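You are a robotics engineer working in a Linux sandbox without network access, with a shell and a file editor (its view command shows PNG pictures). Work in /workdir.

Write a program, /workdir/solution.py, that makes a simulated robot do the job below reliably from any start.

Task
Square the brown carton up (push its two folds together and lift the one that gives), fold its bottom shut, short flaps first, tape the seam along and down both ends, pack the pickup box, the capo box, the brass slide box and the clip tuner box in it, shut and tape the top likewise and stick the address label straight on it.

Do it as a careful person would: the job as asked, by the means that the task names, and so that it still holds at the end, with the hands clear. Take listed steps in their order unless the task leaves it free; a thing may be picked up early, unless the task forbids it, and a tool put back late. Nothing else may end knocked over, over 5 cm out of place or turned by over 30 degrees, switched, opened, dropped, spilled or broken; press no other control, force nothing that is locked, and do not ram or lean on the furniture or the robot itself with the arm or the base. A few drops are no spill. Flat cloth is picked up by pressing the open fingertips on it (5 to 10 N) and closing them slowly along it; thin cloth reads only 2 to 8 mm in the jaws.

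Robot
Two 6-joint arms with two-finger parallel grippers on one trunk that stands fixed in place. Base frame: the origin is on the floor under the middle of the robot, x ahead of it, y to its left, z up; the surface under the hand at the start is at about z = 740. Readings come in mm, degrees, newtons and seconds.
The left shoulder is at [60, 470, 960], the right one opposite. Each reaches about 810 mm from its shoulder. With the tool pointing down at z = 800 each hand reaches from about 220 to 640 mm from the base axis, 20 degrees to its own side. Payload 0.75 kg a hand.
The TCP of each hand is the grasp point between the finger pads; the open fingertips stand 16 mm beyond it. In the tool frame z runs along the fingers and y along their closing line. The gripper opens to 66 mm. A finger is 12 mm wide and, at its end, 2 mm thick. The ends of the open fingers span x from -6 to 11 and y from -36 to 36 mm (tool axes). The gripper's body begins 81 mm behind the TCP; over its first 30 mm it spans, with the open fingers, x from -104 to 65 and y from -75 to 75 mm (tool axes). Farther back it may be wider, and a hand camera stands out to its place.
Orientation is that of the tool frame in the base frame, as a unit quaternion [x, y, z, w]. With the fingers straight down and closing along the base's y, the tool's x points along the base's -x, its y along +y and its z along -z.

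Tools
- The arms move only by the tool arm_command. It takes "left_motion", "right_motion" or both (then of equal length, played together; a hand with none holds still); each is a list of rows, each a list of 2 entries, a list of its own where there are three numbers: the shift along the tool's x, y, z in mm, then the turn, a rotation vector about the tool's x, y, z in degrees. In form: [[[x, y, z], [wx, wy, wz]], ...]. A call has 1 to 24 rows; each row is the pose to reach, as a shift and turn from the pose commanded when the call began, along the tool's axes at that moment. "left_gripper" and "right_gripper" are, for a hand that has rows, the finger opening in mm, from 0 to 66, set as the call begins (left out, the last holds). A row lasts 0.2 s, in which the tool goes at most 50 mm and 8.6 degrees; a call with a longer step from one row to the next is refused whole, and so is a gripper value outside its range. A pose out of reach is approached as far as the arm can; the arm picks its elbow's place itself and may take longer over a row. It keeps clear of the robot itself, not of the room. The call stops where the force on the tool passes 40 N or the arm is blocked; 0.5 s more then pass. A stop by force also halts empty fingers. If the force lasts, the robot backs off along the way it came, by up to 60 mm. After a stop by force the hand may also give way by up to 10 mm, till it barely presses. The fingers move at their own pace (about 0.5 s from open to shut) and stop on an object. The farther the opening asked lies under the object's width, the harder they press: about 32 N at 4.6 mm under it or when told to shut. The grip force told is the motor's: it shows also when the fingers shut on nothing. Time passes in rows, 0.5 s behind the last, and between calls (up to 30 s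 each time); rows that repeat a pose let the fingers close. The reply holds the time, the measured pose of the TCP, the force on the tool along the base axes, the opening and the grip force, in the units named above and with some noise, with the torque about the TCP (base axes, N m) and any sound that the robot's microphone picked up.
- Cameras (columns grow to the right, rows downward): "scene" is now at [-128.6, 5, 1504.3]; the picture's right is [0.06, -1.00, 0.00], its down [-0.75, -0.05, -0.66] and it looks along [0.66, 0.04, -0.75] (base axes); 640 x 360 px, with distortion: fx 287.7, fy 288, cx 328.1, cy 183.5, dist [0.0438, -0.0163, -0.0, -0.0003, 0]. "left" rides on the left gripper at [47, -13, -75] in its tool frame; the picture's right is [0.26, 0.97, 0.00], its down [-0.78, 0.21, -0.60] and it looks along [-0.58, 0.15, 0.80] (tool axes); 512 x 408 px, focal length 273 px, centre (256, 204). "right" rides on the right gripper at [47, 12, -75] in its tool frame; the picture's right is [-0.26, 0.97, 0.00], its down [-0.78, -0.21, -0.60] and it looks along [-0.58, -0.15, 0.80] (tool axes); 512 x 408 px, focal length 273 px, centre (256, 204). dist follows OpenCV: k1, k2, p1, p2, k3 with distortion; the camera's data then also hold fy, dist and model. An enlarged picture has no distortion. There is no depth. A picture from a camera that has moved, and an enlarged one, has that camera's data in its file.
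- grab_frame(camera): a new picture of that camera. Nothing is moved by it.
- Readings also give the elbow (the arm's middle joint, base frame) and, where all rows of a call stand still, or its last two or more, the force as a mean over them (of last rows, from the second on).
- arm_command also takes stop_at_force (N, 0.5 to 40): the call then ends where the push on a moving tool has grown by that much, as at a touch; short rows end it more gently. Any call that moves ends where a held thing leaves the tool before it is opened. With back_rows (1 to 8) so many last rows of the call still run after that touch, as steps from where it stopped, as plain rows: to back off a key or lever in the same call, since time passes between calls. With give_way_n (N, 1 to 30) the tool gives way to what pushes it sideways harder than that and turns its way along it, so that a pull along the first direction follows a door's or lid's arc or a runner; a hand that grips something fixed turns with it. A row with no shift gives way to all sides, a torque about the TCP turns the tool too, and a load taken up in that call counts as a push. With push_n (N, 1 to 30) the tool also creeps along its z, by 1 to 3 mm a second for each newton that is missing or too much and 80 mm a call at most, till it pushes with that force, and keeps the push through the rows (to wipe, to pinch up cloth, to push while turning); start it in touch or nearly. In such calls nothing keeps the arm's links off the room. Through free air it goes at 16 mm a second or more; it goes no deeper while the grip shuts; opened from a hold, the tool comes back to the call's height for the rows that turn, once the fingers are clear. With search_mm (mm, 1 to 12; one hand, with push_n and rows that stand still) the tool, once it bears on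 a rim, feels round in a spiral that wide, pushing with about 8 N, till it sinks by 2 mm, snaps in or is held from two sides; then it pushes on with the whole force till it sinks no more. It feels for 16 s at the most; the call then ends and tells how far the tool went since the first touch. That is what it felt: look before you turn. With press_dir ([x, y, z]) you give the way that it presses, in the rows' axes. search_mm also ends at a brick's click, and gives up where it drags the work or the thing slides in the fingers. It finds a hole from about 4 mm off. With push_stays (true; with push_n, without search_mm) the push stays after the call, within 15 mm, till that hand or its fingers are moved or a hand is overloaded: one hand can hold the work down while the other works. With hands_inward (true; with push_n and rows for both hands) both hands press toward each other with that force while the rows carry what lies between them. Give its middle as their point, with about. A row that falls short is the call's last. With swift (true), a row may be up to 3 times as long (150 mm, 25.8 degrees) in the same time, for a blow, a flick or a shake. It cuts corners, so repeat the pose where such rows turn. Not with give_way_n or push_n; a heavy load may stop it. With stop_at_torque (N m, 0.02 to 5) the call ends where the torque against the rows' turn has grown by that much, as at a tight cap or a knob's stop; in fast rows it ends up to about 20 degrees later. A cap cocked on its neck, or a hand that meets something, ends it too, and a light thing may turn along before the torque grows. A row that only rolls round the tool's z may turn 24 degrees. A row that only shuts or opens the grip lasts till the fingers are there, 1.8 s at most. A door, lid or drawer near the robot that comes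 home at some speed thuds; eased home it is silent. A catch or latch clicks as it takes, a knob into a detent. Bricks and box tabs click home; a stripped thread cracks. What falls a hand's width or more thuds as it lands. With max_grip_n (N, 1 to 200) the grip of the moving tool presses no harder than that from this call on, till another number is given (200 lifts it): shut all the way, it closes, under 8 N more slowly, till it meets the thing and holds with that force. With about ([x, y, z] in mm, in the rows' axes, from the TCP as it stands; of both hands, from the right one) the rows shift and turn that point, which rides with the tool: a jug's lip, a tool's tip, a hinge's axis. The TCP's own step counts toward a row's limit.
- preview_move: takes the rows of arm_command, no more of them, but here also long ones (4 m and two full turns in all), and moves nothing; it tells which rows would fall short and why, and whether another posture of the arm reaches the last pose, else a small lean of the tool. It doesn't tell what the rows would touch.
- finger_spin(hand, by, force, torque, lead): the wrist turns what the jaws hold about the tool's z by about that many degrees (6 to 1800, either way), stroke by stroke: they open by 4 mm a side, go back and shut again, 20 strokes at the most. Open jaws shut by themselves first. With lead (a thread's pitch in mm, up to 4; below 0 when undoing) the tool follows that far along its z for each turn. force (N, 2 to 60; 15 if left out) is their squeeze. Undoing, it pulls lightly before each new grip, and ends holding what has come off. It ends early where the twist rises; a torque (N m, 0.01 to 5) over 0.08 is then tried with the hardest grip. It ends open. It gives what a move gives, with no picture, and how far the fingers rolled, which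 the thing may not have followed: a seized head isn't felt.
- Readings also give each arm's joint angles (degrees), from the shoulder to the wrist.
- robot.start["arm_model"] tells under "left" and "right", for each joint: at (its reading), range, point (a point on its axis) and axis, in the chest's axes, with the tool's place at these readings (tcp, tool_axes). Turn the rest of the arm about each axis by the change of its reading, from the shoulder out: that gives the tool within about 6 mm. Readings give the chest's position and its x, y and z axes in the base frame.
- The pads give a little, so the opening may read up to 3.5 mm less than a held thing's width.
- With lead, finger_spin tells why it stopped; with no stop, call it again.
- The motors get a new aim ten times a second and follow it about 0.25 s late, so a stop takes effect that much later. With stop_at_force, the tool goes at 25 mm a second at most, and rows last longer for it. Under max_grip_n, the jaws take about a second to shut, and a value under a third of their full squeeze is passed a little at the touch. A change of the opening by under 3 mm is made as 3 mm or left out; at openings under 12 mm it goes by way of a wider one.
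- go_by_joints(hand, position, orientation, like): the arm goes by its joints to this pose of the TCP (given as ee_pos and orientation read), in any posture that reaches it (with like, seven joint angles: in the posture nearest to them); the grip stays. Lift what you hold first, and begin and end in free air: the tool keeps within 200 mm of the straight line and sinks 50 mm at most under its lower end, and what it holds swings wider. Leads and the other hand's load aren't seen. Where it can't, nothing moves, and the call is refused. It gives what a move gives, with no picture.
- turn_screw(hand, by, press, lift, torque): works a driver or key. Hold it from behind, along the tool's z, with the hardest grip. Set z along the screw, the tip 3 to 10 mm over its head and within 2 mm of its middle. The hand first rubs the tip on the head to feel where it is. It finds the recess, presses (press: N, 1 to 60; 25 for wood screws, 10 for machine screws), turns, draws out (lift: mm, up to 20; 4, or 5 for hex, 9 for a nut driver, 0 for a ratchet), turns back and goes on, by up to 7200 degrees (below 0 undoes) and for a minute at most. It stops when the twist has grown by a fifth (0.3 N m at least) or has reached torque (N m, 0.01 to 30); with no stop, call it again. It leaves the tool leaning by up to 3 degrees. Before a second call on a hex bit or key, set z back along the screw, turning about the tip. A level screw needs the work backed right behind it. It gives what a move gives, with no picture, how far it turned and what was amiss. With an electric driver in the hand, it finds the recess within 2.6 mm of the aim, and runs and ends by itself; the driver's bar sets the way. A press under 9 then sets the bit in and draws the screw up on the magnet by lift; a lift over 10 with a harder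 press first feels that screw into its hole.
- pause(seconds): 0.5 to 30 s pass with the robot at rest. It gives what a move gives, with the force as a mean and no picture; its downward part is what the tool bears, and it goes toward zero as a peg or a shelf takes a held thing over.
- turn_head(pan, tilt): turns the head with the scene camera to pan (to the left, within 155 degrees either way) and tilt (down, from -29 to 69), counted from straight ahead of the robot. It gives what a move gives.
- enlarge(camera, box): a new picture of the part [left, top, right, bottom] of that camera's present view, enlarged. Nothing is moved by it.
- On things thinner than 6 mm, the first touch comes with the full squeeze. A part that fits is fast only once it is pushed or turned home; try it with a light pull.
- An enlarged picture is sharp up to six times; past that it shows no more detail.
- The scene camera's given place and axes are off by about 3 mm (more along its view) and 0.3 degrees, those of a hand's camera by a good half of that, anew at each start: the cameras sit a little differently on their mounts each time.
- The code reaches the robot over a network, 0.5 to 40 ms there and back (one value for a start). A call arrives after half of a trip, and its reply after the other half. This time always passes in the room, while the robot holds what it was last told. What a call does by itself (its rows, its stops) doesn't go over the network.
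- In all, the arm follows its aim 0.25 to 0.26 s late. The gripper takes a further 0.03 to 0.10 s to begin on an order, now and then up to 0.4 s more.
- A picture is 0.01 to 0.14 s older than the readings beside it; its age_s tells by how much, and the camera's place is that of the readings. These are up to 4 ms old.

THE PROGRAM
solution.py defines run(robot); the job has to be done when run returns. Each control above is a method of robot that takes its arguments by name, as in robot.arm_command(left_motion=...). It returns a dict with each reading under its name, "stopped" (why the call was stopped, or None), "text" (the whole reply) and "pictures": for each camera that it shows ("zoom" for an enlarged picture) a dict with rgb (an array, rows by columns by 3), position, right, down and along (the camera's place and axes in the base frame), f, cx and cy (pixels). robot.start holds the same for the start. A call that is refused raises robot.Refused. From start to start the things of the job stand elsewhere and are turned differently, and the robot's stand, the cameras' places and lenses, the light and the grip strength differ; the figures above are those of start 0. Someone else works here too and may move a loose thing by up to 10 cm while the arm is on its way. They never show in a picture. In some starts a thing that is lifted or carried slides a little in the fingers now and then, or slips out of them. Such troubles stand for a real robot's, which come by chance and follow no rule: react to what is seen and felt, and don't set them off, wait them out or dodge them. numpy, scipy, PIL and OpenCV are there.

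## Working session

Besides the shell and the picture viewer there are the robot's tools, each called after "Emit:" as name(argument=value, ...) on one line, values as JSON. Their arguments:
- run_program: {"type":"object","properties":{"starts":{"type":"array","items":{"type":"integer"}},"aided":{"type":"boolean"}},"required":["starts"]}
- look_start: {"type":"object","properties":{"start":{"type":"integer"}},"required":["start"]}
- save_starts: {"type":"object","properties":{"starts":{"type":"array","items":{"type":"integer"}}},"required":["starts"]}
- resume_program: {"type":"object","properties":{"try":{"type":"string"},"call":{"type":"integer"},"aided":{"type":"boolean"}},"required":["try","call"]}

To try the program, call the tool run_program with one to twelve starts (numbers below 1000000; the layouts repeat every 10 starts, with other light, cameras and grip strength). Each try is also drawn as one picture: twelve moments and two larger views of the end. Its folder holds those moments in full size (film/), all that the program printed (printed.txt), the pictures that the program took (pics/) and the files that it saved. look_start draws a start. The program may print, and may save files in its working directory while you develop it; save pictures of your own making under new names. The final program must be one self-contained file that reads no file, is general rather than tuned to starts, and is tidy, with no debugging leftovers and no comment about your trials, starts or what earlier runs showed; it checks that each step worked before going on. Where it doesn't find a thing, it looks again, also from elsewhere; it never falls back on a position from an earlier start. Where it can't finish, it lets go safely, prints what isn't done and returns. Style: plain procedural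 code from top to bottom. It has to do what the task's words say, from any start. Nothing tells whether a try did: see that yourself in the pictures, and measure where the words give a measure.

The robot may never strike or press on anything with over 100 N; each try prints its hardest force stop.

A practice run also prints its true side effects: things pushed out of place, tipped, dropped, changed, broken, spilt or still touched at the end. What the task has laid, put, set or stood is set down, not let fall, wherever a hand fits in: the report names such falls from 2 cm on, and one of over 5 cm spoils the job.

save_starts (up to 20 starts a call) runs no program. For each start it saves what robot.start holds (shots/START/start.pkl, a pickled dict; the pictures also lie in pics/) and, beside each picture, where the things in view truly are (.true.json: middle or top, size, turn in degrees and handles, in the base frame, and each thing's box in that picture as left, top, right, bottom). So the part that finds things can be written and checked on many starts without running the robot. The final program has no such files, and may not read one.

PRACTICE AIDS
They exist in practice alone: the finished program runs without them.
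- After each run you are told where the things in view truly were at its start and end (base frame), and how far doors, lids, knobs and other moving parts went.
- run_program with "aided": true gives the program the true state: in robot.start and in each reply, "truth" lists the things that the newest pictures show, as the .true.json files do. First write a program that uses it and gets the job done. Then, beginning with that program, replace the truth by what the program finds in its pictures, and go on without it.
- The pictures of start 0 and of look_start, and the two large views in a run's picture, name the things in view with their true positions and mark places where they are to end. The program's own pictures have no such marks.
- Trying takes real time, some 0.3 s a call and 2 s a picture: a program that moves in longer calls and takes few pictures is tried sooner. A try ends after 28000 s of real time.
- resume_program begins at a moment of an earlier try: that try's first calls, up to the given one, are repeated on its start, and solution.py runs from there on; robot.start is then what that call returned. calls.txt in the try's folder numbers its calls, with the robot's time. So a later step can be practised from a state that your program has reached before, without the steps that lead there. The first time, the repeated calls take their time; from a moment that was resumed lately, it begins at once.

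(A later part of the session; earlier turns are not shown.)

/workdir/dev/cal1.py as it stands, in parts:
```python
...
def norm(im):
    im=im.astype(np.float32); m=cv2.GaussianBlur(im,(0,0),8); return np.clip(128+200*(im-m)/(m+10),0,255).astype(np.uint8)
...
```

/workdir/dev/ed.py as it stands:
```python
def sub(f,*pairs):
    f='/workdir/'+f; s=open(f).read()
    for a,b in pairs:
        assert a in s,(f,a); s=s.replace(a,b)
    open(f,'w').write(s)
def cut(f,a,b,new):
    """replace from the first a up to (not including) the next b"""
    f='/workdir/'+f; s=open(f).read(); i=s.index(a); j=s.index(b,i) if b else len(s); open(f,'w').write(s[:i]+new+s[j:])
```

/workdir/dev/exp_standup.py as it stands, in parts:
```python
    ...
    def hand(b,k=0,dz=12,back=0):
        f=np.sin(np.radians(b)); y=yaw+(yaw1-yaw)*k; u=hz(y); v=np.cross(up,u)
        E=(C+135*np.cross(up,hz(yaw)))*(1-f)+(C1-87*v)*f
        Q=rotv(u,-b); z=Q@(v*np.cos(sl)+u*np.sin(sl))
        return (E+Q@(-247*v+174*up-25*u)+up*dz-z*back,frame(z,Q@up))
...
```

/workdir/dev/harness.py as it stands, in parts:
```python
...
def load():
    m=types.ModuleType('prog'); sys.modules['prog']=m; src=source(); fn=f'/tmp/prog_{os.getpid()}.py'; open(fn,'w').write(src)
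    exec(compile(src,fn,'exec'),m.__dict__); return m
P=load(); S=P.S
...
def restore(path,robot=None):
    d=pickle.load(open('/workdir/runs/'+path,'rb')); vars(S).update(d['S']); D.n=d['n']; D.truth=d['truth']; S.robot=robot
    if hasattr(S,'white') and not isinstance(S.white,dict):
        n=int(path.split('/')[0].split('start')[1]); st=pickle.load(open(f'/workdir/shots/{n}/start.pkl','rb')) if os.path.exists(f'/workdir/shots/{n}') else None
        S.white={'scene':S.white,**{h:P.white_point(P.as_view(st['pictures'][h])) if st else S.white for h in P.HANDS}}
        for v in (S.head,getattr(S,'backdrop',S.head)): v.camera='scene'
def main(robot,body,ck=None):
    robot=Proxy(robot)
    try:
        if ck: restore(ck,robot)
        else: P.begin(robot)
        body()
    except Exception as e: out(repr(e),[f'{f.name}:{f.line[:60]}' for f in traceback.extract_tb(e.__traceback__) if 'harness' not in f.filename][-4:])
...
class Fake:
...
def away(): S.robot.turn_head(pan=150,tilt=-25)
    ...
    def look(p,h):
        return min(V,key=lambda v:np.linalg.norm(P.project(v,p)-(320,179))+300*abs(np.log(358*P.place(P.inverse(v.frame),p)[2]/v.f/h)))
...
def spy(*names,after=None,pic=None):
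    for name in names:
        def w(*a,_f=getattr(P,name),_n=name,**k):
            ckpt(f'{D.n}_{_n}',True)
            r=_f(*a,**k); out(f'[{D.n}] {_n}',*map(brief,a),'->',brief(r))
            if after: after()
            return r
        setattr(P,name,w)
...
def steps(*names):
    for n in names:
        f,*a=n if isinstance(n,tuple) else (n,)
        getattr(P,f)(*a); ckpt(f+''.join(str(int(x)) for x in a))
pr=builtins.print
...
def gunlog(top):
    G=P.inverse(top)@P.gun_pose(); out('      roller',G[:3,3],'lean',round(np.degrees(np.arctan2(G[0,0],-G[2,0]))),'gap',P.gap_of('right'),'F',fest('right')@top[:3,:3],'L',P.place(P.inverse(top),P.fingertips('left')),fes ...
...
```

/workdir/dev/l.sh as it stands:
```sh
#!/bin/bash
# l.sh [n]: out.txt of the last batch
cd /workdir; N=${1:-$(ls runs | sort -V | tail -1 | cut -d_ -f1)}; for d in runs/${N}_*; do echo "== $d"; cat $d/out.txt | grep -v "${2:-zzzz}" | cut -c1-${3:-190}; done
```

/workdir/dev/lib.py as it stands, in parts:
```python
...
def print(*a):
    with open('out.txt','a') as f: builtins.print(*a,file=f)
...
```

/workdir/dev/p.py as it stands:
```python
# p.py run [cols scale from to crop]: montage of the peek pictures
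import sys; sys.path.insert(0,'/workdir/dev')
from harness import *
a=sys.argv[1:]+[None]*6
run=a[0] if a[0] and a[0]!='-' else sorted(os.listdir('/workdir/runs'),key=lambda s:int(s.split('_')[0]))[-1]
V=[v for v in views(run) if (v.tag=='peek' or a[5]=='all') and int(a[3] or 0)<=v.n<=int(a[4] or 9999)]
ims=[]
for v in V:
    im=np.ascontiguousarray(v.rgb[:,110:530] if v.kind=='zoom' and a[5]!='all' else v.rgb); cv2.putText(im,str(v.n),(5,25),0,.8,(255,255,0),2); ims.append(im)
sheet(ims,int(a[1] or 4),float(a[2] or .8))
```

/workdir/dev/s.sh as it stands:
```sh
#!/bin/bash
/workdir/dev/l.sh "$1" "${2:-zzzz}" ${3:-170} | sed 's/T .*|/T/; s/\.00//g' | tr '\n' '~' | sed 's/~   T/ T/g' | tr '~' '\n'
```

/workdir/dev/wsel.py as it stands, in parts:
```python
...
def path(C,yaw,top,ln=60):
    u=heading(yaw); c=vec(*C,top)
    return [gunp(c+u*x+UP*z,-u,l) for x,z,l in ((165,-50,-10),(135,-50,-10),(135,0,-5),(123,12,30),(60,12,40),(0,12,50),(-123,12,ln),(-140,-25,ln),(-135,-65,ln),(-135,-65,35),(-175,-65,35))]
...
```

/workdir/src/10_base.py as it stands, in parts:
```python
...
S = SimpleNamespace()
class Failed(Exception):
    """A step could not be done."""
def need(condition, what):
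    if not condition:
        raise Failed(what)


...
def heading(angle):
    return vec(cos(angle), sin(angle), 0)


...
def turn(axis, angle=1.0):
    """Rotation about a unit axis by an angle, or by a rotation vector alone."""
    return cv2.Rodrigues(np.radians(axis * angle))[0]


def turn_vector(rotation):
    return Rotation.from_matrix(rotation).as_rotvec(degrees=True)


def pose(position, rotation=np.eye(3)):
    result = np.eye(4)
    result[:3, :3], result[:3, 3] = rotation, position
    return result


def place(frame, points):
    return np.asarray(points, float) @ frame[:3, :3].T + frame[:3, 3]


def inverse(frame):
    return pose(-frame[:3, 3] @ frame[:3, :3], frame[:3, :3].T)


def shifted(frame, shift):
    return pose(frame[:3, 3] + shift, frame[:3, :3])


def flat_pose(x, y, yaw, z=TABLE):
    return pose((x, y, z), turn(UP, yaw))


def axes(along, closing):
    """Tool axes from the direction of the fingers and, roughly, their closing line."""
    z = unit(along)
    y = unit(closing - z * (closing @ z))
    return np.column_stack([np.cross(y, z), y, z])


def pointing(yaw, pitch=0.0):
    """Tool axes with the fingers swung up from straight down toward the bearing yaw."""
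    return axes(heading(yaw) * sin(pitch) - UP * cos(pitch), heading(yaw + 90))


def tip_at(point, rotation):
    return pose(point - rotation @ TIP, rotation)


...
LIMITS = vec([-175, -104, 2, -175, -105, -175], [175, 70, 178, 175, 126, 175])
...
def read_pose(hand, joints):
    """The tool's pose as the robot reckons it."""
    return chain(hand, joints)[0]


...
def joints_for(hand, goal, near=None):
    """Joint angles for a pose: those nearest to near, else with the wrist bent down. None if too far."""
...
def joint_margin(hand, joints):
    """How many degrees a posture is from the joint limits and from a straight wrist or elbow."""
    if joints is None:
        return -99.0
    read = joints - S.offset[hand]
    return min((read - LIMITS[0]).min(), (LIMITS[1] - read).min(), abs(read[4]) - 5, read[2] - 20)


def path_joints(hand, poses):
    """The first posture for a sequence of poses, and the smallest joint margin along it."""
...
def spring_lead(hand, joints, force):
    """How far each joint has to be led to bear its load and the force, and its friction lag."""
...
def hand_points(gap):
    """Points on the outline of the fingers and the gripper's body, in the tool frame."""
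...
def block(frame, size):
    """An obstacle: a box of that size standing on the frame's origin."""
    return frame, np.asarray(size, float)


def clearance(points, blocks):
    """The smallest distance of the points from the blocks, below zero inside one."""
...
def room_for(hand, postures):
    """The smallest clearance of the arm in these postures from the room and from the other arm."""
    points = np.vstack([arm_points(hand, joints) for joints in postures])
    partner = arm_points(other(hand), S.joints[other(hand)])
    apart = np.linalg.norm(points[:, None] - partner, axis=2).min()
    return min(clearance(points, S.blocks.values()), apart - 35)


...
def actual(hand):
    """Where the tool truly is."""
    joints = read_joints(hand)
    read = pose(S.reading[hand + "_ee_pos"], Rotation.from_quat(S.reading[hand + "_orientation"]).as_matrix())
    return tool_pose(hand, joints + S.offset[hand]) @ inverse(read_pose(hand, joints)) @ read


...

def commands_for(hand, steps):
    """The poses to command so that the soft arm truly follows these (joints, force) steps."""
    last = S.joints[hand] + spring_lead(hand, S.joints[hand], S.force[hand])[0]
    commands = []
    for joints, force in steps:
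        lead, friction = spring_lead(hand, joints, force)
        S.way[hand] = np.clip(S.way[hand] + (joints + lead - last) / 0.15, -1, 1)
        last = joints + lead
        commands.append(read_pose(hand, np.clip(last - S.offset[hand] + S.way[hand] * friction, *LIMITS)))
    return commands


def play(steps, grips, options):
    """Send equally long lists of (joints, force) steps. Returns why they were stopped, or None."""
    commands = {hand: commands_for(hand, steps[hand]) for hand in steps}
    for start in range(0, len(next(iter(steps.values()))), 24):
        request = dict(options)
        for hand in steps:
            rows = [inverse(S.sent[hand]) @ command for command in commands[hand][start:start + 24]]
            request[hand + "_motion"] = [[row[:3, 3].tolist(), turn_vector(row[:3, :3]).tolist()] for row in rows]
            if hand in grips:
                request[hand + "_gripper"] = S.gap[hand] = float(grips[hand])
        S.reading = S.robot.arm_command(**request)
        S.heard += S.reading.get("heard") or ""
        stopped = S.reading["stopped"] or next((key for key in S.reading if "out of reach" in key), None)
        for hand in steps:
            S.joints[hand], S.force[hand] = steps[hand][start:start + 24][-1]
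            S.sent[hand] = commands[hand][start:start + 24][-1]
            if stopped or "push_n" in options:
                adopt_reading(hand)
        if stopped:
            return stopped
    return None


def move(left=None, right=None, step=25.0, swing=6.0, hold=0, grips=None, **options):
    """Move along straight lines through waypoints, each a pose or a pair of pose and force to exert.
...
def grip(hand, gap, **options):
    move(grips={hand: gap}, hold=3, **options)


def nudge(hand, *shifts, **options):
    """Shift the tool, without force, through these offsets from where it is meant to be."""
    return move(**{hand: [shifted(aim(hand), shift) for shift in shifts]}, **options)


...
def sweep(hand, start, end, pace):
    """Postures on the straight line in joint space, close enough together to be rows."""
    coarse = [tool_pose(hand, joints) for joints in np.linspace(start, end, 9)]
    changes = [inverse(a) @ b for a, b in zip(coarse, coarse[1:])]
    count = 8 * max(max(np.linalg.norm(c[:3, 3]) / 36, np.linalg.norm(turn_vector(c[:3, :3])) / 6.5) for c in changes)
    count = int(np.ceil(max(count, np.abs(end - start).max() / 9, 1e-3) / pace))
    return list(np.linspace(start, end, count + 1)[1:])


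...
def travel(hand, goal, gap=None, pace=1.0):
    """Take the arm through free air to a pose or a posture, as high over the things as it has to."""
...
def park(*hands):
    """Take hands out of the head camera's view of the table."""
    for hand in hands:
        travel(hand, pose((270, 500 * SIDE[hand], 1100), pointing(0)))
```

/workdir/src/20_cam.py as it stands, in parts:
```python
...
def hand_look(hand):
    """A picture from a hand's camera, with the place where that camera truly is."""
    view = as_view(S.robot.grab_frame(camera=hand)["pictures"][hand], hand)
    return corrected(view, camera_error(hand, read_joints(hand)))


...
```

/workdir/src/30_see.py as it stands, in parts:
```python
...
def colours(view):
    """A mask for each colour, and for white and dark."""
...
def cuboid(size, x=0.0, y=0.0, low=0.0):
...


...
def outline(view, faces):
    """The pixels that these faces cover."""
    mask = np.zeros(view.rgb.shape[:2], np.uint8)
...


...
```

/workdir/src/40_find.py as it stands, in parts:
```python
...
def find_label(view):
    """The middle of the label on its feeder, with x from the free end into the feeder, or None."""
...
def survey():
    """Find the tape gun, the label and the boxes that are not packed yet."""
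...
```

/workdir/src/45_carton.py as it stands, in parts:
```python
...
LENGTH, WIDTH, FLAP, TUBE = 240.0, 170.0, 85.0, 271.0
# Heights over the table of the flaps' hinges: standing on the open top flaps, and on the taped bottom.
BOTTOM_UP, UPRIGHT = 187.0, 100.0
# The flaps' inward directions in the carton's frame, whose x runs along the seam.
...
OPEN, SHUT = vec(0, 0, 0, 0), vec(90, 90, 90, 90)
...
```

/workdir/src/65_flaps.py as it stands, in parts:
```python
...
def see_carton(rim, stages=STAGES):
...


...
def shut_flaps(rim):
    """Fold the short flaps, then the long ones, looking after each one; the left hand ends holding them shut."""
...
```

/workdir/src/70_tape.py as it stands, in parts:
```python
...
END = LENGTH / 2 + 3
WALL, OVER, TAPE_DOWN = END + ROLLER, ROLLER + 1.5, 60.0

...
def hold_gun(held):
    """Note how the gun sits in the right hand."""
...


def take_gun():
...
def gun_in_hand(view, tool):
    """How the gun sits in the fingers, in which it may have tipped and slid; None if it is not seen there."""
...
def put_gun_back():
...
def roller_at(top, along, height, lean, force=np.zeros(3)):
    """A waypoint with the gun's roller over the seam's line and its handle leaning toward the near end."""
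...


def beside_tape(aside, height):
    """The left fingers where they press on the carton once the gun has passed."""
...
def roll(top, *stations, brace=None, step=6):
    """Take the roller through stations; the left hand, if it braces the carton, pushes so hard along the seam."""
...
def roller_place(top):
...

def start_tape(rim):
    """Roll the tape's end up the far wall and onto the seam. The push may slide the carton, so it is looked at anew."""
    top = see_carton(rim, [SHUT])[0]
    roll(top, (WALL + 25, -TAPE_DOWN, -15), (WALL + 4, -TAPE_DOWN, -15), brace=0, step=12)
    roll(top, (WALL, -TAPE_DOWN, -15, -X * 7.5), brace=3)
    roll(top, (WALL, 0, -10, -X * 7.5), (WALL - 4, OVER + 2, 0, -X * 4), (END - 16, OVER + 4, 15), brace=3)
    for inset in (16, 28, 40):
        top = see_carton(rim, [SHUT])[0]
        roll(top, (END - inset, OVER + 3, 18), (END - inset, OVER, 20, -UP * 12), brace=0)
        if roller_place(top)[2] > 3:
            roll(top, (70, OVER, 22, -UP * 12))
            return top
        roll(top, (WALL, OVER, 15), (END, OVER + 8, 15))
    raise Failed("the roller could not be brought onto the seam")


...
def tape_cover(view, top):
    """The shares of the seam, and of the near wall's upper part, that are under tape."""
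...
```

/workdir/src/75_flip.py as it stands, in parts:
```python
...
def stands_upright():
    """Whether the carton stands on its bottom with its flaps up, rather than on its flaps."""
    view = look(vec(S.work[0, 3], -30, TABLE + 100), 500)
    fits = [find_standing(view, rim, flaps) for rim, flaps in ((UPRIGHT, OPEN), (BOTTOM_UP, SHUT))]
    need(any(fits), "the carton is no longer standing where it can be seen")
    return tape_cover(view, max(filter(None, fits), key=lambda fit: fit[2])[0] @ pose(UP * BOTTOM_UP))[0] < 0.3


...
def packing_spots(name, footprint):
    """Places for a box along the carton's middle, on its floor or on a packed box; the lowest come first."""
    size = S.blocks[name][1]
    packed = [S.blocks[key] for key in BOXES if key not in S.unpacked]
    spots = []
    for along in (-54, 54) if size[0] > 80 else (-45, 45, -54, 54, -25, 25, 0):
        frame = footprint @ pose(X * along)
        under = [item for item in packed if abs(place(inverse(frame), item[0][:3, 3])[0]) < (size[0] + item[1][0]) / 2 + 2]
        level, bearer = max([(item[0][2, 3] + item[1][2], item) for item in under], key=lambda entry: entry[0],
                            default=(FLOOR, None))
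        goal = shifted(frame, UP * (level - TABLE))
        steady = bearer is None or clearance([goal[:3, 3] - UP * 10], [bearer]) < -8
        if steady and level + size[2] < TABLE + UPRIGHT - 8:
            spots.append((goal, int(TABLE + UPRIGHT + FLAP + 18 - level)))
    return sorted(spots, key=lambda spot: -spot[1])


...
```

```bash
cd /workdir; python3 - <<'E'
import sys; sys.path.insert(0,'dev')
from ed import *
sub('src/45_carton.py',('BOTTOM_UP, UPRIGHT = 187.0, 100.0','BOTTOM_UP, UPRIGHT = 187.0, 103.0'))
sub('src/75_flip.py',('TABLE + UPRIGHT - 8','TABLE + UPRIGHT - 11'),('UPRIGHT + FLAP + 18 - level','UPRIGHT + FLAP + 15 - level'))
sub('src/70_tape.py',('ROLLER + 1.5, 60.0','ROLLER + 1.5, 46.0'))
cut('src/70_tape.py','def start_tape',None,'''def roll_down(top, along, lean, depth, force=np.zeros(3)):
    """Take the roller down an end wall to that depth, however much it lags. Returns the height that was asked."""
    height = 4 - depth
    for _ in range(3):
        roll(top, (along, height, lean, force), step=4)
        asked, height = height, height - np.clip(0.8 * (roller_place(top)[2] + depth), -6, 6)
    return asked


def start_tape(rim, force):
    """Roll the tape's end up the far wall and onto the seam. The push may slide the carton, so it is looked at anew."""
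    top = see_carton(rim, [SHUT])[0]
    roll(top, (WALL + 25, -35, -15), (WALL + 4, -35, -15), brace=0, step=12)
    roll(top, (WALL, roll_down(top, WALL + 4, -15, TAPE_DOWN + 3), -15, -X * force), brace=force - 4.5)
    roll(top, (WALL, 0, -10, -X * force), (WALL - 4, OVER + 2, 0, -X * 4), (END - 16, OVER + 4, 15), brace=3)
    for inset in (16, 28, 40):
        top = see_carton(rim, [SHUT])[0]
        roll(top, (END - inset, OVER + 3, 18), (END - inset, OVER, 20, -UP * 12), brace=0)
        if roller_place(top)[2] > 3:
            roll(top, (70, OVER, 22, -UP * 12))
            return top
        roll(top, (WALL, OVER, 15), (END, OVER + 8, 15))
    raise Failed("the roller could not be brought onto the seam")


def end_tape(top, force):
    """Roll the tape along the seam and down the near wall, and cut it there."""
    lifted = shifted(aim("left"), UP * 35 - top[:3, 0] * 20)
    move(left=[lifted, top @ tip_at(vec(-60, 140, 45), pointing(-10, 30)), top @ beside_tape(80, 35)], step=20)
    roll(top, (-50, OVER, 28, -UP * 12), step=8)
    move(left=[top @ beside_tape(0, 25), top @ beside_tape(0, 6), at(top, beside_tape(0, 0), -UP * 17)], step=10,
         grips={"left": 0}, hold=1)
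    roll(top, (8 - END, OVER, 32, -UP * 12), (-END, OVER, 48, -UP * 8), (-WALL, 0, 58, -UP * 2), (-WALL - 2, -12, 62))
    roll(top, (-WALL, -14, 62, X * force), brace=4.5 - force)
    height = roll_down(top, -WALL, 62, TAPE_DOWN - 1, X * force)
    S.heard = ""
    for lean in (45, 35, 27, 20):
        if "snap" not in S.heard:
            roll(top, (-WALL, height, lean, X * 5))
    clear = roller_at(top, -WALL - 35, height, 35)[0]
    move(right=[clear, shifted(clear, top[:3, :3] @ vec(20, -170, 40))], step=15)
    nudge("left", UP * 70)
    S.busy.discard("left")


def tape_seam(rim, force):
    take_gun()
    top = see_carton(rim, [SHUT])[0]
    travel("right", roller_at(top, END + 55, 40, 5)[0], pace=0.6)
    held = gun_in_hand(look(place(top, (END + 40, 0, 170)), 400), actual("right"))
    need(held is not None, "the tape gun was lost")
    hold_gun(held)
    move(right=roller_at(top, END + 45, 20, 0))
    end_tape(start_tape(rim, force), force)
    put_gun_back()
    park("left")


def under_tape(view, top, end=0):
    """The share of the seam that is under tape, or that of the upper part of the far (1) or near (-1) wall."""
    strip = cuboid(vec(0, 12, 28), END * end, 0, -33) if end else cuboid(vec(LENGTH - 10, 12, 0), low=3)
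    return cv2.mean(colours(view)["orange"].astype(np.float32), outline(view, place(top, strip)))[0]


def is_taped(rim):
    """Whether the tape shows along the seam and down both ends. The far end is looked at from the right hand."""
    top, angles = see_carton(rim)
    view = look(top[:3, 3], 360)
    if angles.min() < 80 or min(under_tape(view, top), under_tape(view, top, -1)) < 0.9:
        return False
    eye, wall = place(top, [(END + 110, -150, 50), (END, 0, -25)])
    postures = [joints_for("right", pose(eye, axes(wall - eye, -UP) @ turn(UP, spin)) @ inverse(S.mount["right"]))
                for spin in range(0, 360, 30)]
    postures = [joints for joints in postures if joint_margin("right", joints) > 5]
    travel("right", max(postures, key=lambda joints: room_for("right", [joints])), 66)
    share = under_tape(hand_look("right"), top, 1)
    park("right")
    return share > 0.8


def seal(rim):
    """Shut the flaps that are uppermost and tape them, if need be once more and harder."""
    for force in (7.5, 9, 10):
        shut_flaps(rim)
        tape_seam(rim, force)
        if is_taped(rim):
            return
    raise Failed("the tape did not stick all along the seam and down both ends")
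''')
sub('src/75_flip.py',('return tape_cover(view, max(filter(None, fits), key=lambda fit: fit[2])[0] @ pose(UP * BOTTOM_UP))[0] < 0.3','return under_tape(view, max(filter(None, fits), key=lambda fit: fit[2])[0] @ pose(UP * BOTTOM_UP)) < 0.3'))
E
cat > solution.py <<'E'
import sys; sys.path.insert(0,'/workdir/dev')
from harness import *
from prog import *
def body():
    top=see_carton(103,[SHUT])[0]; rl=P.roll
    def m(t,*a,**k):
        r=rl(t,*a,**k); gunlog(top)
        return r
    spy('start_tape','end_tape','under_tape','is_taped')
    try: P.roll=m; steps(('tape_seam',103,7.5),('is_taped',103))
    finally: away()
def run(robot): main(robot,body,'096_start100/ck_shut_flaps100.pkl')
E
```

```text
(no output)
```

Emit:
resume_program(try="096_start100", call=524, aided=true)

```text
start 100: the program ran to its end; ended at 1269 s after 56 calls; force stops 0; side effects: none; picture: runs/098_start100/film.png
truly, at the start (base frame, mm): brown carton middle [452.0, 88.0, 742.0], turned -81.0 degrees; pickup box middle [623.0, 274.0, 758.0], turned -42.0 degrees; brown carton inside top [408.0, 81.0, 828.0], turned -81.0 degrees; capo box middle [549.0, -303.0, 753.0], turned 36.0 degrees; brass slide box middle [365.0, 306.0, 757.0], turned -17.0 degrees; clip tuner box middle [388.0, -270.0, 755.0], turned 7.0 degrees; address label middle [459.0, 448.0, 815.0], turned -105.0 degrees; brown carton back bottom flap middle [385.0, -94.0, 752.0], turned to 0.0 degrees (shut 90.0, open 0.0); label feeder middle [484.0, 441.0, 777.0], turned -105.0 degrees; brown carton back wall middle [477.0, -80.0, 752.0], turned to 178.0 degrees (shut 90.0, open 0.0); brown carton front bottom flap middle [359.0, 74.0, 742.0], turned to 0.0 degrees (shut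 90.0, open 0.0); brown carton left bottom flap middle [358.0, 109.0, 749.0], turned to 0.0 degrees (shut 90.0, open 0.0); brown carton left wall middle [447.0, 123.0, 749.0], turned to 2.0 degrees (shut 90.0, open 0.0); brown carton back top flap middle [570.0, -66.0, 752.0], turned to 0.0 degrees (shut 90.0, open 0.0); brown carton left top flap middle [536.0, 136.0, 749.0], turned to 0.0 degrees (shut 90.0, open 0.0); brown carton front top flap middle [545.0, 102.0, 742.0], turned to 0.0 degrees (shut 90.0, open 0.0)
truly, at the end (base frame, mm): brown carton middle [455.0, 13.0, 792.0], turned -38.0 degrees; address label middle [459.0, 448.0, 815.0], turned -105.0 degrees; brown carton right wall middle [498.0, -131.0, 792.0], turned to 89.4 degrees (shut 90.0, open 0.0); brown carton right top flap middle [464.0, -105.0, 839.0], turned to 90.0 degrees (shut 90.0, open 0.0); brown carton back top flap middle [376.0, -91.0, 843.0], turned to 90.2 degrees (shut 90.0, open 0.0); brown carton back wall middle [349.0, -125.0, 792.0], turned to 90.6 degrees (shut 90.0, open 0.0); red tape gun middle [523.0, -443.0, 769.0], turned 4.0 degrees; brown carton front top flap middle [429.0, -21.0, 843.0], turned to 90.3 degrees (shut 90.0, open 0.0); brown carton left top flap middle [341.0, -7.0, 839.0], turned to 90.0 degrees (shut 90.0, open 0.0); carton leaflet middle [753.0, -104.0, 873.0], turned -92.0 degrees; brown carton left wall middle [306.0, 19.0, 792.0], turned to 89.4 degrees (shut 90.0, open 0.0); label feeder middle [484.0, 441.0, 777.0], turned -105.0 degrees
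truly, parts that move: brown carton back bottom flap turns from 90 (shut) to 0 (open) degrees: 0 at the start, 0 to 0 on the way, 0 at the end; brown carton back wall turns from 90 (shut) to 0 (open) degrees: 178 at the start, 90.5 to 178 on the way, 90.6 at the end; brown carton front bottom flap turns from 90 (shut) to 0 (open) degrees: 0 at the start, 0 to 0 on the way, 0 at the end; brown carton left bottom flap turns from 90 (shut) to 0 (open) degrees: 0 at the start, 0 to 0 on the way, 0 at the end; brown carton left wall turns from 90 (shut) to 0 (open) degrees: 2 at the start, 2 to 89.5 on the way, 89.4 at the end; brown carton back top flap turns from 90 (shut) to 0 (open) degrees: 0 at the start, 0 to 90.3 on the way, 90.2 at the end; brown carton left top flap turns from 90 (shut) to 0 (open) degrees: 0 at the start, 0 to 90 on the way, 90 at the end; brown carton front top flap turns from 90 (shut) to 0 (open) degrees: 0 at the start, 0 to 90.3 on the way, 90.3 at the end
```

```bash
cd /workdir; dev/s.sh | sed 's/\[455.*//' | head -50; python3 dev/p.py - 3 1 570 999 all
```

```text
== runs/098_start100
      roller [136.9   2.2 -33.4] lean -15 gap 21.8 F [-1.  -2.9  2.3] L [-56.6  -6.1   7.9] [ -3.    1.1 -22.3] None
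      roller [136.9   1.  -44.5] lean -15 gap 21.8 F [-1.4 -0.3 -3.8] L [-56.6  -6.1   7.9] [ -3.    1.1 -22.3] None
      roller [137.6   1.3 -48. ] lean -15 gap 21.8 F [-1.4  0.1 -4.2] L [-56.6  -6.1   7.9] [ -2.5   0.9 -22.3] None
      roller [137.1   1.2 -49.5] lean -15 gap 21.8 F [-1.3 -0.1 -3.7] L [-56.7  -6.3   7.9] [ -2.5   0.9 -22.3] None
  [544] heard : rip
      roller [116.8   3.4 -46.3] lean -17 gap 23.4 F [-7.1 -0.4  0.1] L [-53.8   0.7   8.3] [  6.5  -1.5 -22.4] None
  [545] heard : snap, rip, rip, rip
      roller [106.9   2.2  18.4] lean 15 gap 21.8 F [-1.9 -3.3  3.7] L [-53.3   1.3   8.2] [  5.8  -1.3 -22.4] None
      roller [107.6   4.3  17.4] lean 20 gap 21.8 F [ -0.2  -0.3 -16.2] L [-56.4  -4.9   7.9] [  1.9  -1.1 -23.4] None
  [549] heard : rip
      roller [76.1 -0.7 16.5] lean 22 gap 21.8 F [ -1.9  -1.2 -11.2] L [-56.5  -5.1   8. ] [  2.6  -1.1 -23.5] None
[549] start_tape 103 7.50 -> (400,-57,843|-37.5)
  [551] heard : rip, rip, rip
      roller [-45.5   0.4  12.9] lean 28 gap 22.1 F [ -1.2  -1.1 -10.9] L [ 36.1 134.2  40.2] [ 3.3  0.1 -2.3] None
  [553] heard : rip, rip, rip
      roller [-139.9    2.1   -8.8] lean 62 gap 21.8 F [ 0.8 -0.9  0.2] L [34.9 54.1  8.3] [  4.4  -1.4 -20.9] None
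  [555] heard : rip
      roller [-126.     3.2   -8. ] lean 64 gap 23.4 F [ 9.2  0.3 -2.3] L [33.5 50.4  8.4] [ -2.4  -0.  -19.5] None
  [556] heard : rip, snap, rip
      roller [-125.6    6.3  -36.5] lean 63 gap 23.4 F [ 8.1  1.5 -3.4] L [33.3 50.1  8.4] [ -2.4  -0.  -19.5] None
      roller [-125.7    6.6  -43.5] lean 63 gap 23.4 F [ 8.1  1.4 -3.2] L [33.1 50.   8.5] [ -2.4  -0.  -19.5] None
      roller [-125.6    6.3  -45.9] lean 63 gap 23.4 F [ 8.   1.5 -3.2] L [33.1 49.9  8.5] [ -1.9  -0.2 -20.1] None
  [559] heard : rip, snap
      roller [-123.     1.4  -48.4] lean 45 gap 23.4 F [ 3.2  1.2 -2.3] L [32.8 49.5  8.5] [ -0.7  -0.5 -20.3] None
[561] end_tape (400,-57,843|-37.5) 7.50 -> None
CKPT tape_seam1037 573 t=1255.5
[575] under_tape .. (401,-56,843|-38.1) -> 1
[575] under_tape .. (401,-56,843|-38.1) -1 -> 1
[578] under_tape .. (401,-56,843|-38.1) 1 -> 1
Refused('row 2 steps farther than a row can; nothing moved') ['travel:stopped = play({hand: [(joints, np.zeros(3)) for joints in r', 'play:S.reading = S.robot.arm_command
```

View /workdir/tmp/a.png

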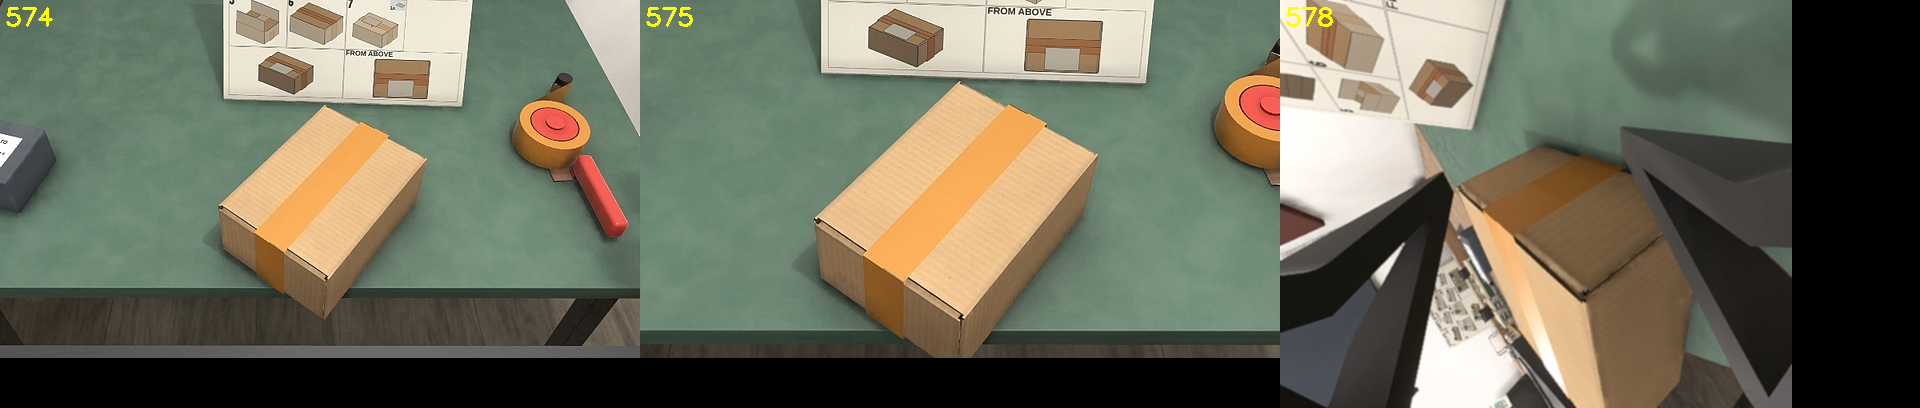

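```bash
cd /workdir; python3 - <<'E'
import sys; sys.path.insert(0,'dev')
from ed import *
cut('src/70_tape.py','def roll_down','def start_tape','')
sub('src/70_tape.py',('ROLLER + 1.5, 46.0','ROLLER + 1.5, 55.0'),
('''    roll(top, (WALL + 25, -35, -15), (WALL + 4, -35, -15), brace=0, step=12)
    roll(top, (WALL, roll_down(top, WALL + 4, -15, TAPE_DOWN + 3), -15, -X * force), brace=force - 4.5)
''','''    roll(top, (WALL + 25, -35, -15), (WALL + 4, -TAPE_DOWN, -15), brace=0, step=12)
    roll(top, (WALL, -TAPE_DOWN, -15, -X * force), brace=force - 4.5)
'''),('''    height = roll_down(top, -WALL, 62, TAPE_DOWN - 1, X * force)
''','''    roll(top, (-WALL, 7 - TAPE_DOWN, 62, X * force), step=4)
'''),('(-WALL, height, lean, X * 5)','(-WALL, 7 - TAPE_DOWN, lean, X * 5)'),('-WALL - 35, height, 35','-WALL - 35, 7 - TAPE_DOWN, 35'))
cut('src/10_base.py','def commands_for','        request = dict','''def commands_for(hand, steps):
    """The poses to command so that the soft arm truly follows these (joints, force) steps, and its joints' ways."""
    last, way = S.joints[hand] + spring_lead(hand, S.joints[hand], S.force[hand])[0], S.way[hand]
    commands = []
    for joints, force in steps:
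        lead, friction = spring_lead(hand, joints, force)
        way, last = np.clip(way + (joints + lead - last) / 0.15, -1, 1), joints + lead
        commands.append((read_pose(hand, np.clip(last - S.offset[hand] + way * friction, *LIMITS)), way))
    return commands


def rows_fit(hand, commands):
    poses = [S.sent[hand]] + [command for command, _ in commands]
    return all(np.linalg.norm(change[:3, 3]) < 49 and np.linalg.norm(turn_vector(change[:3, :3])) < 8.4
               for change in (inverse(a) @ b for a, b in zip(poses, poses[1:])))


def halved(hand, steps):
    pairs = zip([(S.joints[hand], S.force[hand])] + steps, steps)
    return [step for a, b in pairs for step in (((a[0] + b[0]) / 2, (a[1] + b[1]) / 2), b)]


def play(steps, grips, options):
    """Send equally long lists of (joints, force) steps. Returns why they were stopped, or None."""
    for _ in range(3):
        commands = {hand: commands_for(hand, steps[hand]) for hand in steps}
        if all(rows_fit(hand, commands[hand]) for hand in steps):
            break
        steps = {hand: halved(hand, steps[hand]) for hand in steps}
    else:
        raise Failed("a move was too abrupt for the arm")
    for start in range(0, len(next(iter(steps.values()))), 24):
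''')
sub('src/10_base.py',('for command in commands[hand][start:start + 24]]','for command, _ in commands[hand][start:start + 24]]'),('S.sent[hand] = commands[hand][start','S.sent[hand], S.way[hand] = commands[hand][start'),
('/ 36, np.linalg.norm(turn_vector(c[:3, :3])) / 6.5)','/ 36, np.linalg.norm(turn_vector(c[:3, :3])) / 6.2)'))
E
cat > tmp/t.py <<'E'
import sys; sys.path.insert(0,'/workdir/dev')
from harness import *
from prog import *
ims=[]
for n in range(100,110):
    restore(f'063_start{n}/ck_cal.pkl')
    d=pickle.load(open(f'runs/063_start{n}/ck_cal.pkl','rb'))['truth']
    pr(n,d['address label']['centre'],d['address label']['yaw'],d['label feeder']['centre'],d['label feeder']['size'],d['address label']['size'])
E
python3 tmp/t.py; grep -n "label" runs/05[678]*/out.txt | head -20; cat runs/056_start0/solution.py runs/057_start0/solution.py | cut -c1-220
```

```text
100 [459.0, 448.0, 815.0] -105.0 [484.0, 441.0, 777.0] [120.0, 118.0, 75.0] [76.0, 114.0, 0.0]
101 [399.0, 473.0, 815.0] -66.0 [422.0, 483.0, 777.0] [120.0, 118.0, 75.0] [76.0, 114.0, 0.0]
102 [565.0, 333.0, 815.0] -66.0 [589.0, 344.0, 777.0] [120.0, 118.0, 75.0] [76.0, 114.0, 0.0]
103 [475.0, 440.0, 815.0] -90.0 [501.0, 440.0, 777.0] [120.0, 118.0, 75.0] [76.0, 114.0, 0.0]
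104 [558.0, 421.0, 815.0] -121.0 [581.0, 408.0, 777.0] [120.0, 118.0, 75.0] [76.0, 114.0, 0.0]
105 [525.0, 440.0, 815.0] -90.0 [551.0, 440.0, 777.0] [120.0, 118.0, 75.0] [76.0, 114.0, 0.0]
106 [440.0, 471.0, 815.0] -74.0 [465.0, 478.0, 777.0] [120.0, 118.0, 75.0] [76.0, 114.0, 0.0]
107 [425.0, 440.0, 815.0] -90.0 [451.0, 440.0, 777.0] [120.0, 118.0, 75.0] [76.0, 114.0, 0.0]
108 [375.0, 440.0, 815.0] -90.0 [401.0, 440.0, 777.0] [120.0, 118.0, 75.0] [76.0, 114.0, 0.0]
109 [582.0, 398.0, 815.0] -91.0 [608.0, 397.0, 777.0] [120.0, 118.0, 75.0] [76.0, 114.0, 0.0]
runs/057_start0/out.txt:8:CKPT atlabel 300
runs/057_start0/out.txt:15:CKPT label 308
import sys; sys.path.insert(0,'/workdir/dev')
from lib import *
def run(robot):
    init(robot,'/workdir/runs/055_start0/ck_taped.pkl')
    move(left=sh('left',A(-100,-100,0)))
    X=A(459,448,815); head(30,45); zoom(X,110); snap()
    watch('left',X+A(-150,-60,80),X); see('left',X,420)
    watch('left',X+A(-40,-170,10),X); see('left',X,420)
    watch('left',X+A(-30,0,170),X); see('left',X,420)
import sys; sys.path.insert(0,'/workdir/dev')
from lib import *
def look(X,w=110):
    zoom(X,w); t=g.truth.get('address label'); print('  L',t and (t['centre'],t['yaw'],t['tilt'],t['size']))
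def run(robot):
    init(robot,'/workdir/runs/055_start0/ck_taped.pkl')
    X=A(459,448,815); head(20,45); a=hz(-15); E=X-a*57
    R=frame(hz(-45)*np.cos(np.radians(15))-up*np.sin(np.radians(15)),up)
    P,Q=plan('left',[tip(E-a*40+up*80,R),tip(E-a*25,R),tip(E+a*14,R)])
    R=P[0][1]; print(R)
    jmove('left',[Q[0]],lg=30); goto(left=P[1],step=15); look(E); snap('left'); rep('',['left'])
    move(left=sh('left',a*39),step=10); settle(left=P[2]); look(E); snap('left'); ckpt('atlabel')
    move(lg=0,hold=4); look(E); snap('left'); rep('',['left'])
    move(left=sh('left',-a*30+up*15),step=6); look(E); rep('',['left'])
    move(left=sh('left',-a*30+up*80),step=10); look(E+up*80); snap('left'); rep('',['left']); ckpt('label')
```

```bash
cd /workdir; cat runs/057_start0/out.txt runs/058*/out.txt runs/059*/out.txt 2>/dev/null| cut -c1-150 | head -40; python3 - <<'E'
import glob,cv2,numpy as np,os
fs=sorted(glob.glob('runs/057_start0/pics/*.png'),key=lambda f:int(os.path.basename(f).split('_')[0]))[-8:]+sorted(glob.glob('runs/058_start0/pics/*.png'),key=lambda f:int(os.path.basename(f).split('_')[0]))[-10:]
print([f[-18:] for f in fs])
ims=[cv2.resize(cv2.imread(f),(400,250)) for f in fs]
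while len(ims)%6: ims.append(ims[0]*0)
cv2.imwrite('tmp/a.png',np.vstack([np.hstack(ims[i:i+6]) for i in range(0,len(ims),6)]))
E
```

```text
plan left 29.0 [-43.6  13.7 149.1  86.8  75.3 107.9] [-33.   35.5 139.2 100.6  74.   95.4]
[[ 0.7  0.2  0.7]
 [ 0.7 -0.2 -0.7]
 [ 0.   1.  -0.3]]
  L ([459.0, 448.0, 815.0], -105.0, 0, [76.0, 114.0, 0.0])
[296]  | l p[367.8 479.5 818.2] e[ 2.  -8.9 -4. ] r[-1.1  0.4 -0.2] F[ 0.  -1.1 -3.9] gap30.1
  L ([459.0, 448.0, 815.0], -105.0, 0, [76.0, 114.0, 0.0])
CKPT atlabel 300
  L ([460.0, 448.0, 821.0], -105.0, 0, [76.0, 114.0, 0.0])
[303]  | l p[407.4 470.3 824. ] e[ 0.6 -5.6  1.7] r[-0.9 -0.6  0.1] F[-7.5  0.7  5.9] gap0.0
  L ([434.0, 455.0, 825.0], -106.0, 7, [76.0, 114.0, 0.0])
[305]  | l p[382.7 477.9 831.9] e[ 4.9 -5.8 -5.4] r[-0.8  0.4 -0. ] F[ 2.3 -0.2 -7.1] gap0.0
  L ([401.0, 467.0, 889.0], -108.0, 29, [76.0, 114.0, 0.0])
[308]  | l p[353.5 486.7 912.7] e[ 4.6 -4.7 -4.6] r[-0.6 -0.2 -0.1] F[ 3.1  2.4 -5. ] gap0.0
CKPT label 308
plan left 9.0 [ 45.5  17.  100.   86.4  38.5 164.9] [ 46.4  21.9  94.4  85.8  37.8 166.2]
  L over (array([-25.9,   0.7,  41.5]), -153.0, 78) [343.0, -181.0, 876.0]
  L 45 (array([-20.2,  -1.4,  29.5]), -153.0, 48) [343.0, -181.0, 876.0]
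  L 20 (array([-19.4,  -4.1,  16.5]), -152.0, 15) [343.0, -181.0, 876.0]
  L 6 (array([-20.7,  -2.3,  10.5]), -149.0, 24) [343.0, -181.0, 876.0]
CKPT laid 325
plan right 53.0 [ 41.9  16.7  86.6  12.4  60.3 -37.8] [ 41.9  16.7  86.6  12.4  60.3 -37.8]
  L pressed (array([-2.7, -0.8,  8.5]), -148.0, 0) [349.0, -180.0, 876.0]
  L open (array([-4. ,  1.1,  6.5]), -148.0, 0) [350.0, -179.0, 876.0]
  L out (array([-5.7,  2. ,  0.5]), -148.0, 0) [350.0, -178.0, 876.0]
  L away (array([-5.7,  2. ,  0.5]), -148.0, 0) [350.0, -178.0, 876.0]
  L wiped (array([-69.5,   8.8,   0.5]), -149.0, 0) [325.0, -119.0, 876.0]
  L end (array([-74.3,   0. ,   0.5]), -147.0, 0) [318.0, -120.0, 876.0]
[]
[]
[]
['/pics/360_left.png', '/pics/363_zoom.png', '/pics/364_left.png', '/pics/366_zoom.png', '/pics/367_left.png', '/pics/369_zoom.png', '/pics/372_zoom.png', '/pics/373_left.png', '/pics/382_zoom.png', '/pics/385_zoom.png', '/pics/388_zoom.png', '/pics/391_zoom.png', '/pics/399_zoom.png', '/pics/401_zoom.png', '/pics/403_zoom.png', '/pics/405_zoom.png', '/pics/407_zoom.png', '/pics/409_zoom.png']
```

View /workdir/tmp/a.png

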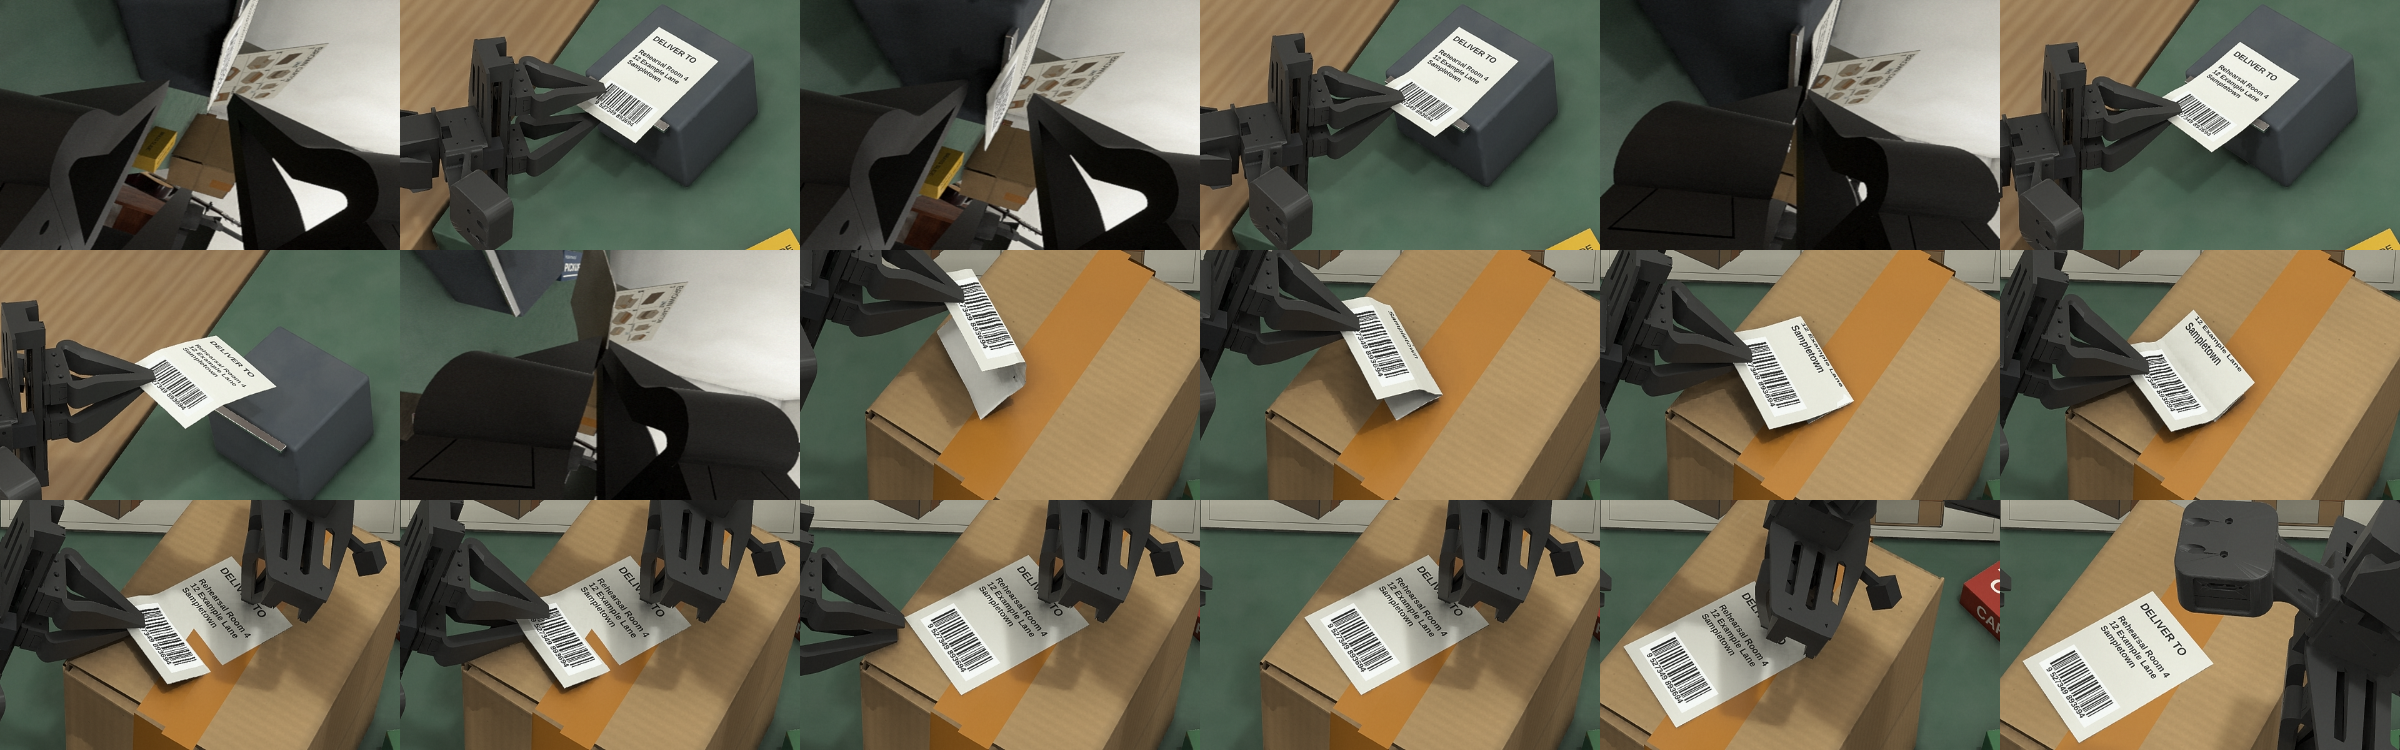

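```bash
cd /workdir; cat > src/80_label.py <<'E'


# ---------------------------------------------------------------- the label

# Where the label goes: along the middle of the front flap.
LABEL_ON_TOP = pose((0, 42, 3))


def label_held(label, held, along, height, pitch):
    """The tool's pose when the label's gripped end is at that place in a label's frame and slopes down so far."""
    return label @ pose((along - LABEL[0] / 2, 0, height), turn(Y, pitch)) @ held


def laying_way(label, held):
    """Tool poses that touch the hanging label down with its far end and then draw it back flat."""
    return [label_held(label, held, LABEL[0] - 111 * sin(angle), 111 * cos(angle) + 25 * (angle < 15),
                       np.clip(90 - angle, 30, 55)) for angle in (14, 20, 30, 40, 50, 60, 70, 77, 82)]


def label_ways(target):
    """A pinch on the label's free end that suits the left arm, and the ways to the feeder, off it and to the target."""
    options = []
    for oblique, pitch, side in product(range(-70, -9, 10), (15, 22, 30), (1, -1)):
        held = tip_at(X * 11, axes(heading(oblique), UP * side))
        reach = [label_held(S.label, held, along, height, pitch) for along, height in ((-35, 70), (-32, 5), (0, 5))]
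        peel = [label_held(S.label, held, *where) for where in ((-22, 22, pitch), (-25, 100, 30), (10, 190, 45))]
        lay = laying_way(target, held)
        across = [pose(peel[-1][:3, 3] * (1 - t) + (lay[0][:3, 3] + UP * 30) * t,
                       turn(turn_vector(lay[0][:3, :3] @ peel[-1][:3, :3].T), t) @ peel[-1][:3, :3])
                  for t in np.linspace(0.2, 1, 5)]
        margin = path_joints("left", reach + peel + across + lay)[1]
        room = clearance(np.vstack([place(tool, hand_points(24)[8:]) for tool in reach + peel]), S.blocks.values())
        options.append((min(margin, 15) + 2 * min(room, 10) - abs(oblique + 25) / 10 - pitch / 10,
                        held, reach, peel + across, (oblique, pitch, side, margin, room)))
    return max(options, key=lambda option: option[0])[1:]


def dab(label, along, aside, height=0.0, force=0.0):
    """The right fingertips on the label."""
    return at(label, tip_at(vec(along, aside, height + 1), pointing(90, 22)), -UP * force)


def take_label(target):
    for _ in range(4):
        survey()
        held, reach, carry, info = label_ways(target)
        print(info)
        travel("left", reach[0], 24)
        move(left=reach[1], step=12)
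        again = find_label(look(S.label[:3, 3], 300))
        if again is not None and np.linalg.norm(again[:3, 3] - S.label[:3, 3]) < 6:
            if not move(left=reach[2], step=6, hold=1):
                grip("left", 0)
                move(left=carry[0], step=5)
                move(left=carry[1:], step=14, swing=4)
                return held
        move(left=reach[1::-1], step=12, grips={"left": 24})
    raise Failed("the label could not be taken from its feeder")


def stick_label():
    park(*HANDS)
    label = see_carton(UPRIGHT, [SHUT])[0] @ LABEL_ON_TOP
    held = take_label(label)
    lay = laying_way(label, held)
    move(left=lay[0], step=10, hold=6)
    for tool in lay[1:]:
        move(left=tool, step=6, swing=3)
    travel("right", dab(label, 40, 0, 60)[0], 0)
    move(right=[dab(label, 40, 0, 10), dab(label, 40, 0, force=8)], step=8, hold=2)
    grip("left", 12)
    back = -aim("left")[:3, 2] * (1, 1, 0)
    nudge("left", back * 35, back * 60 + UP * 50, step=8)
    park("left")
    move(right=dab(label, 40, 0, 20))
    for along, aside in product((22, 0, -22), (-22, 22)):
        move(right=[dab(label, along, aside, 12), dab(label, along, aside, force=10)], step=8, hold=2, grips={"right": 44})
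        move(right=dab(label, along, aside, 12))
    park("right")
E
cat > tmp/t.py <<'E'
import sys; sys.path.insert(0,'/workdir/dev')
from harness import *
from prog import *
for n in range(100,110):
    restore('098_start100/ck_tape_seam1037.pkl')
    t=pickle.load(open(f'runs/063_start{n}/ck_cal.pkl','rb'))['truth']['address label']
    S.label=flat_pose(*t['centre'][:2],t['yaw']+90,815)
    S.blocks["feeder"] = block(S.label @ pose((24, 0, TABLE - LABEL_HEIGHT)), (124, 118, 75))
    pr(n,t['centre'],t['yaw']+90,*[np.array(label_ways(flat_pose(x,y,yaw,843)@LABEL_ON_TOP)[-1]) for x,y,yaw in((405,-72,-38),(425,-85,-30),(390,-50,-46))])
E
python3 tmp/t.py
```

```text
100 [459.0, 448.0, 815.0] -15.0 [-30.   15.   -1.   18.9  15.9] [-40.   15.   -1.   23.2  15.7] [-30.   15.   -1.   28.3  15.9]
101 [399.0, 473.0, 815.0] 24.0 [-10.   15.    1.    4.5  10.5] [-10.   15.    1.    6.2  10.5] [-10.   15.    1.    3.3  10.5]
102 [565.0, 333.0, 815.0] 24.0 [-50.   30.   -1.   13.9  10.9] [-60.   15.   -1.   16.9  10.7] [-50.   30.   -1.   13.9  10.9]
103 [475.0, 440.0, 815.0] 0.0 [-30.   15.   -1.   18.9  15.9] [-40.   15.   -1.   23.2  15.7] [-30.   15.   -1.   20.   15.9]
104 [558.0, 421.0, 815.0] -31.0 [-30.   15.   -1.   18.9  15.9] [-40.   15.   -1.   20.9  15.7] [-30.   15.   -1.   25.4  15.9]
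105 [525.0, 440.0, 815.0] 0.0 [-30.   15.   -1.   18.9  15.9] [-40.   15.   -1.   23.2  15.7] [-30.   15.   -1.   28.3  15.9]
106 [440.0, 471.0, 815.0] 16.0 [-50.   22.   -1.   18.9  13.5] [-50.   22.   -1.   18.9  13.5] [-50.   22.   -1.   18.9  13.5]
107 [425.0, 440.0, 815.0] 0.0 [-40.   22.   -1.   19.1  13.6] [-40.   22.   -1.   19.1  13.6] [-40.   22.   -1.   19.1  13.6]
108 [375.0, 440.0, 815.0] 0.0 [-60.   22.   -1.   12.9   7.5] [-60.   22.   -1.   16.9   7.5] [-60.   22.   -1.    4.1   7.5]
109 [582.0, 398.0, 815.0] -1.0 [-30.   15.   -1.   18.9  15.9] [-40.   15.   -1.   23.2  15.7] [-30.   15.   -1.   28.3  15.9]
```

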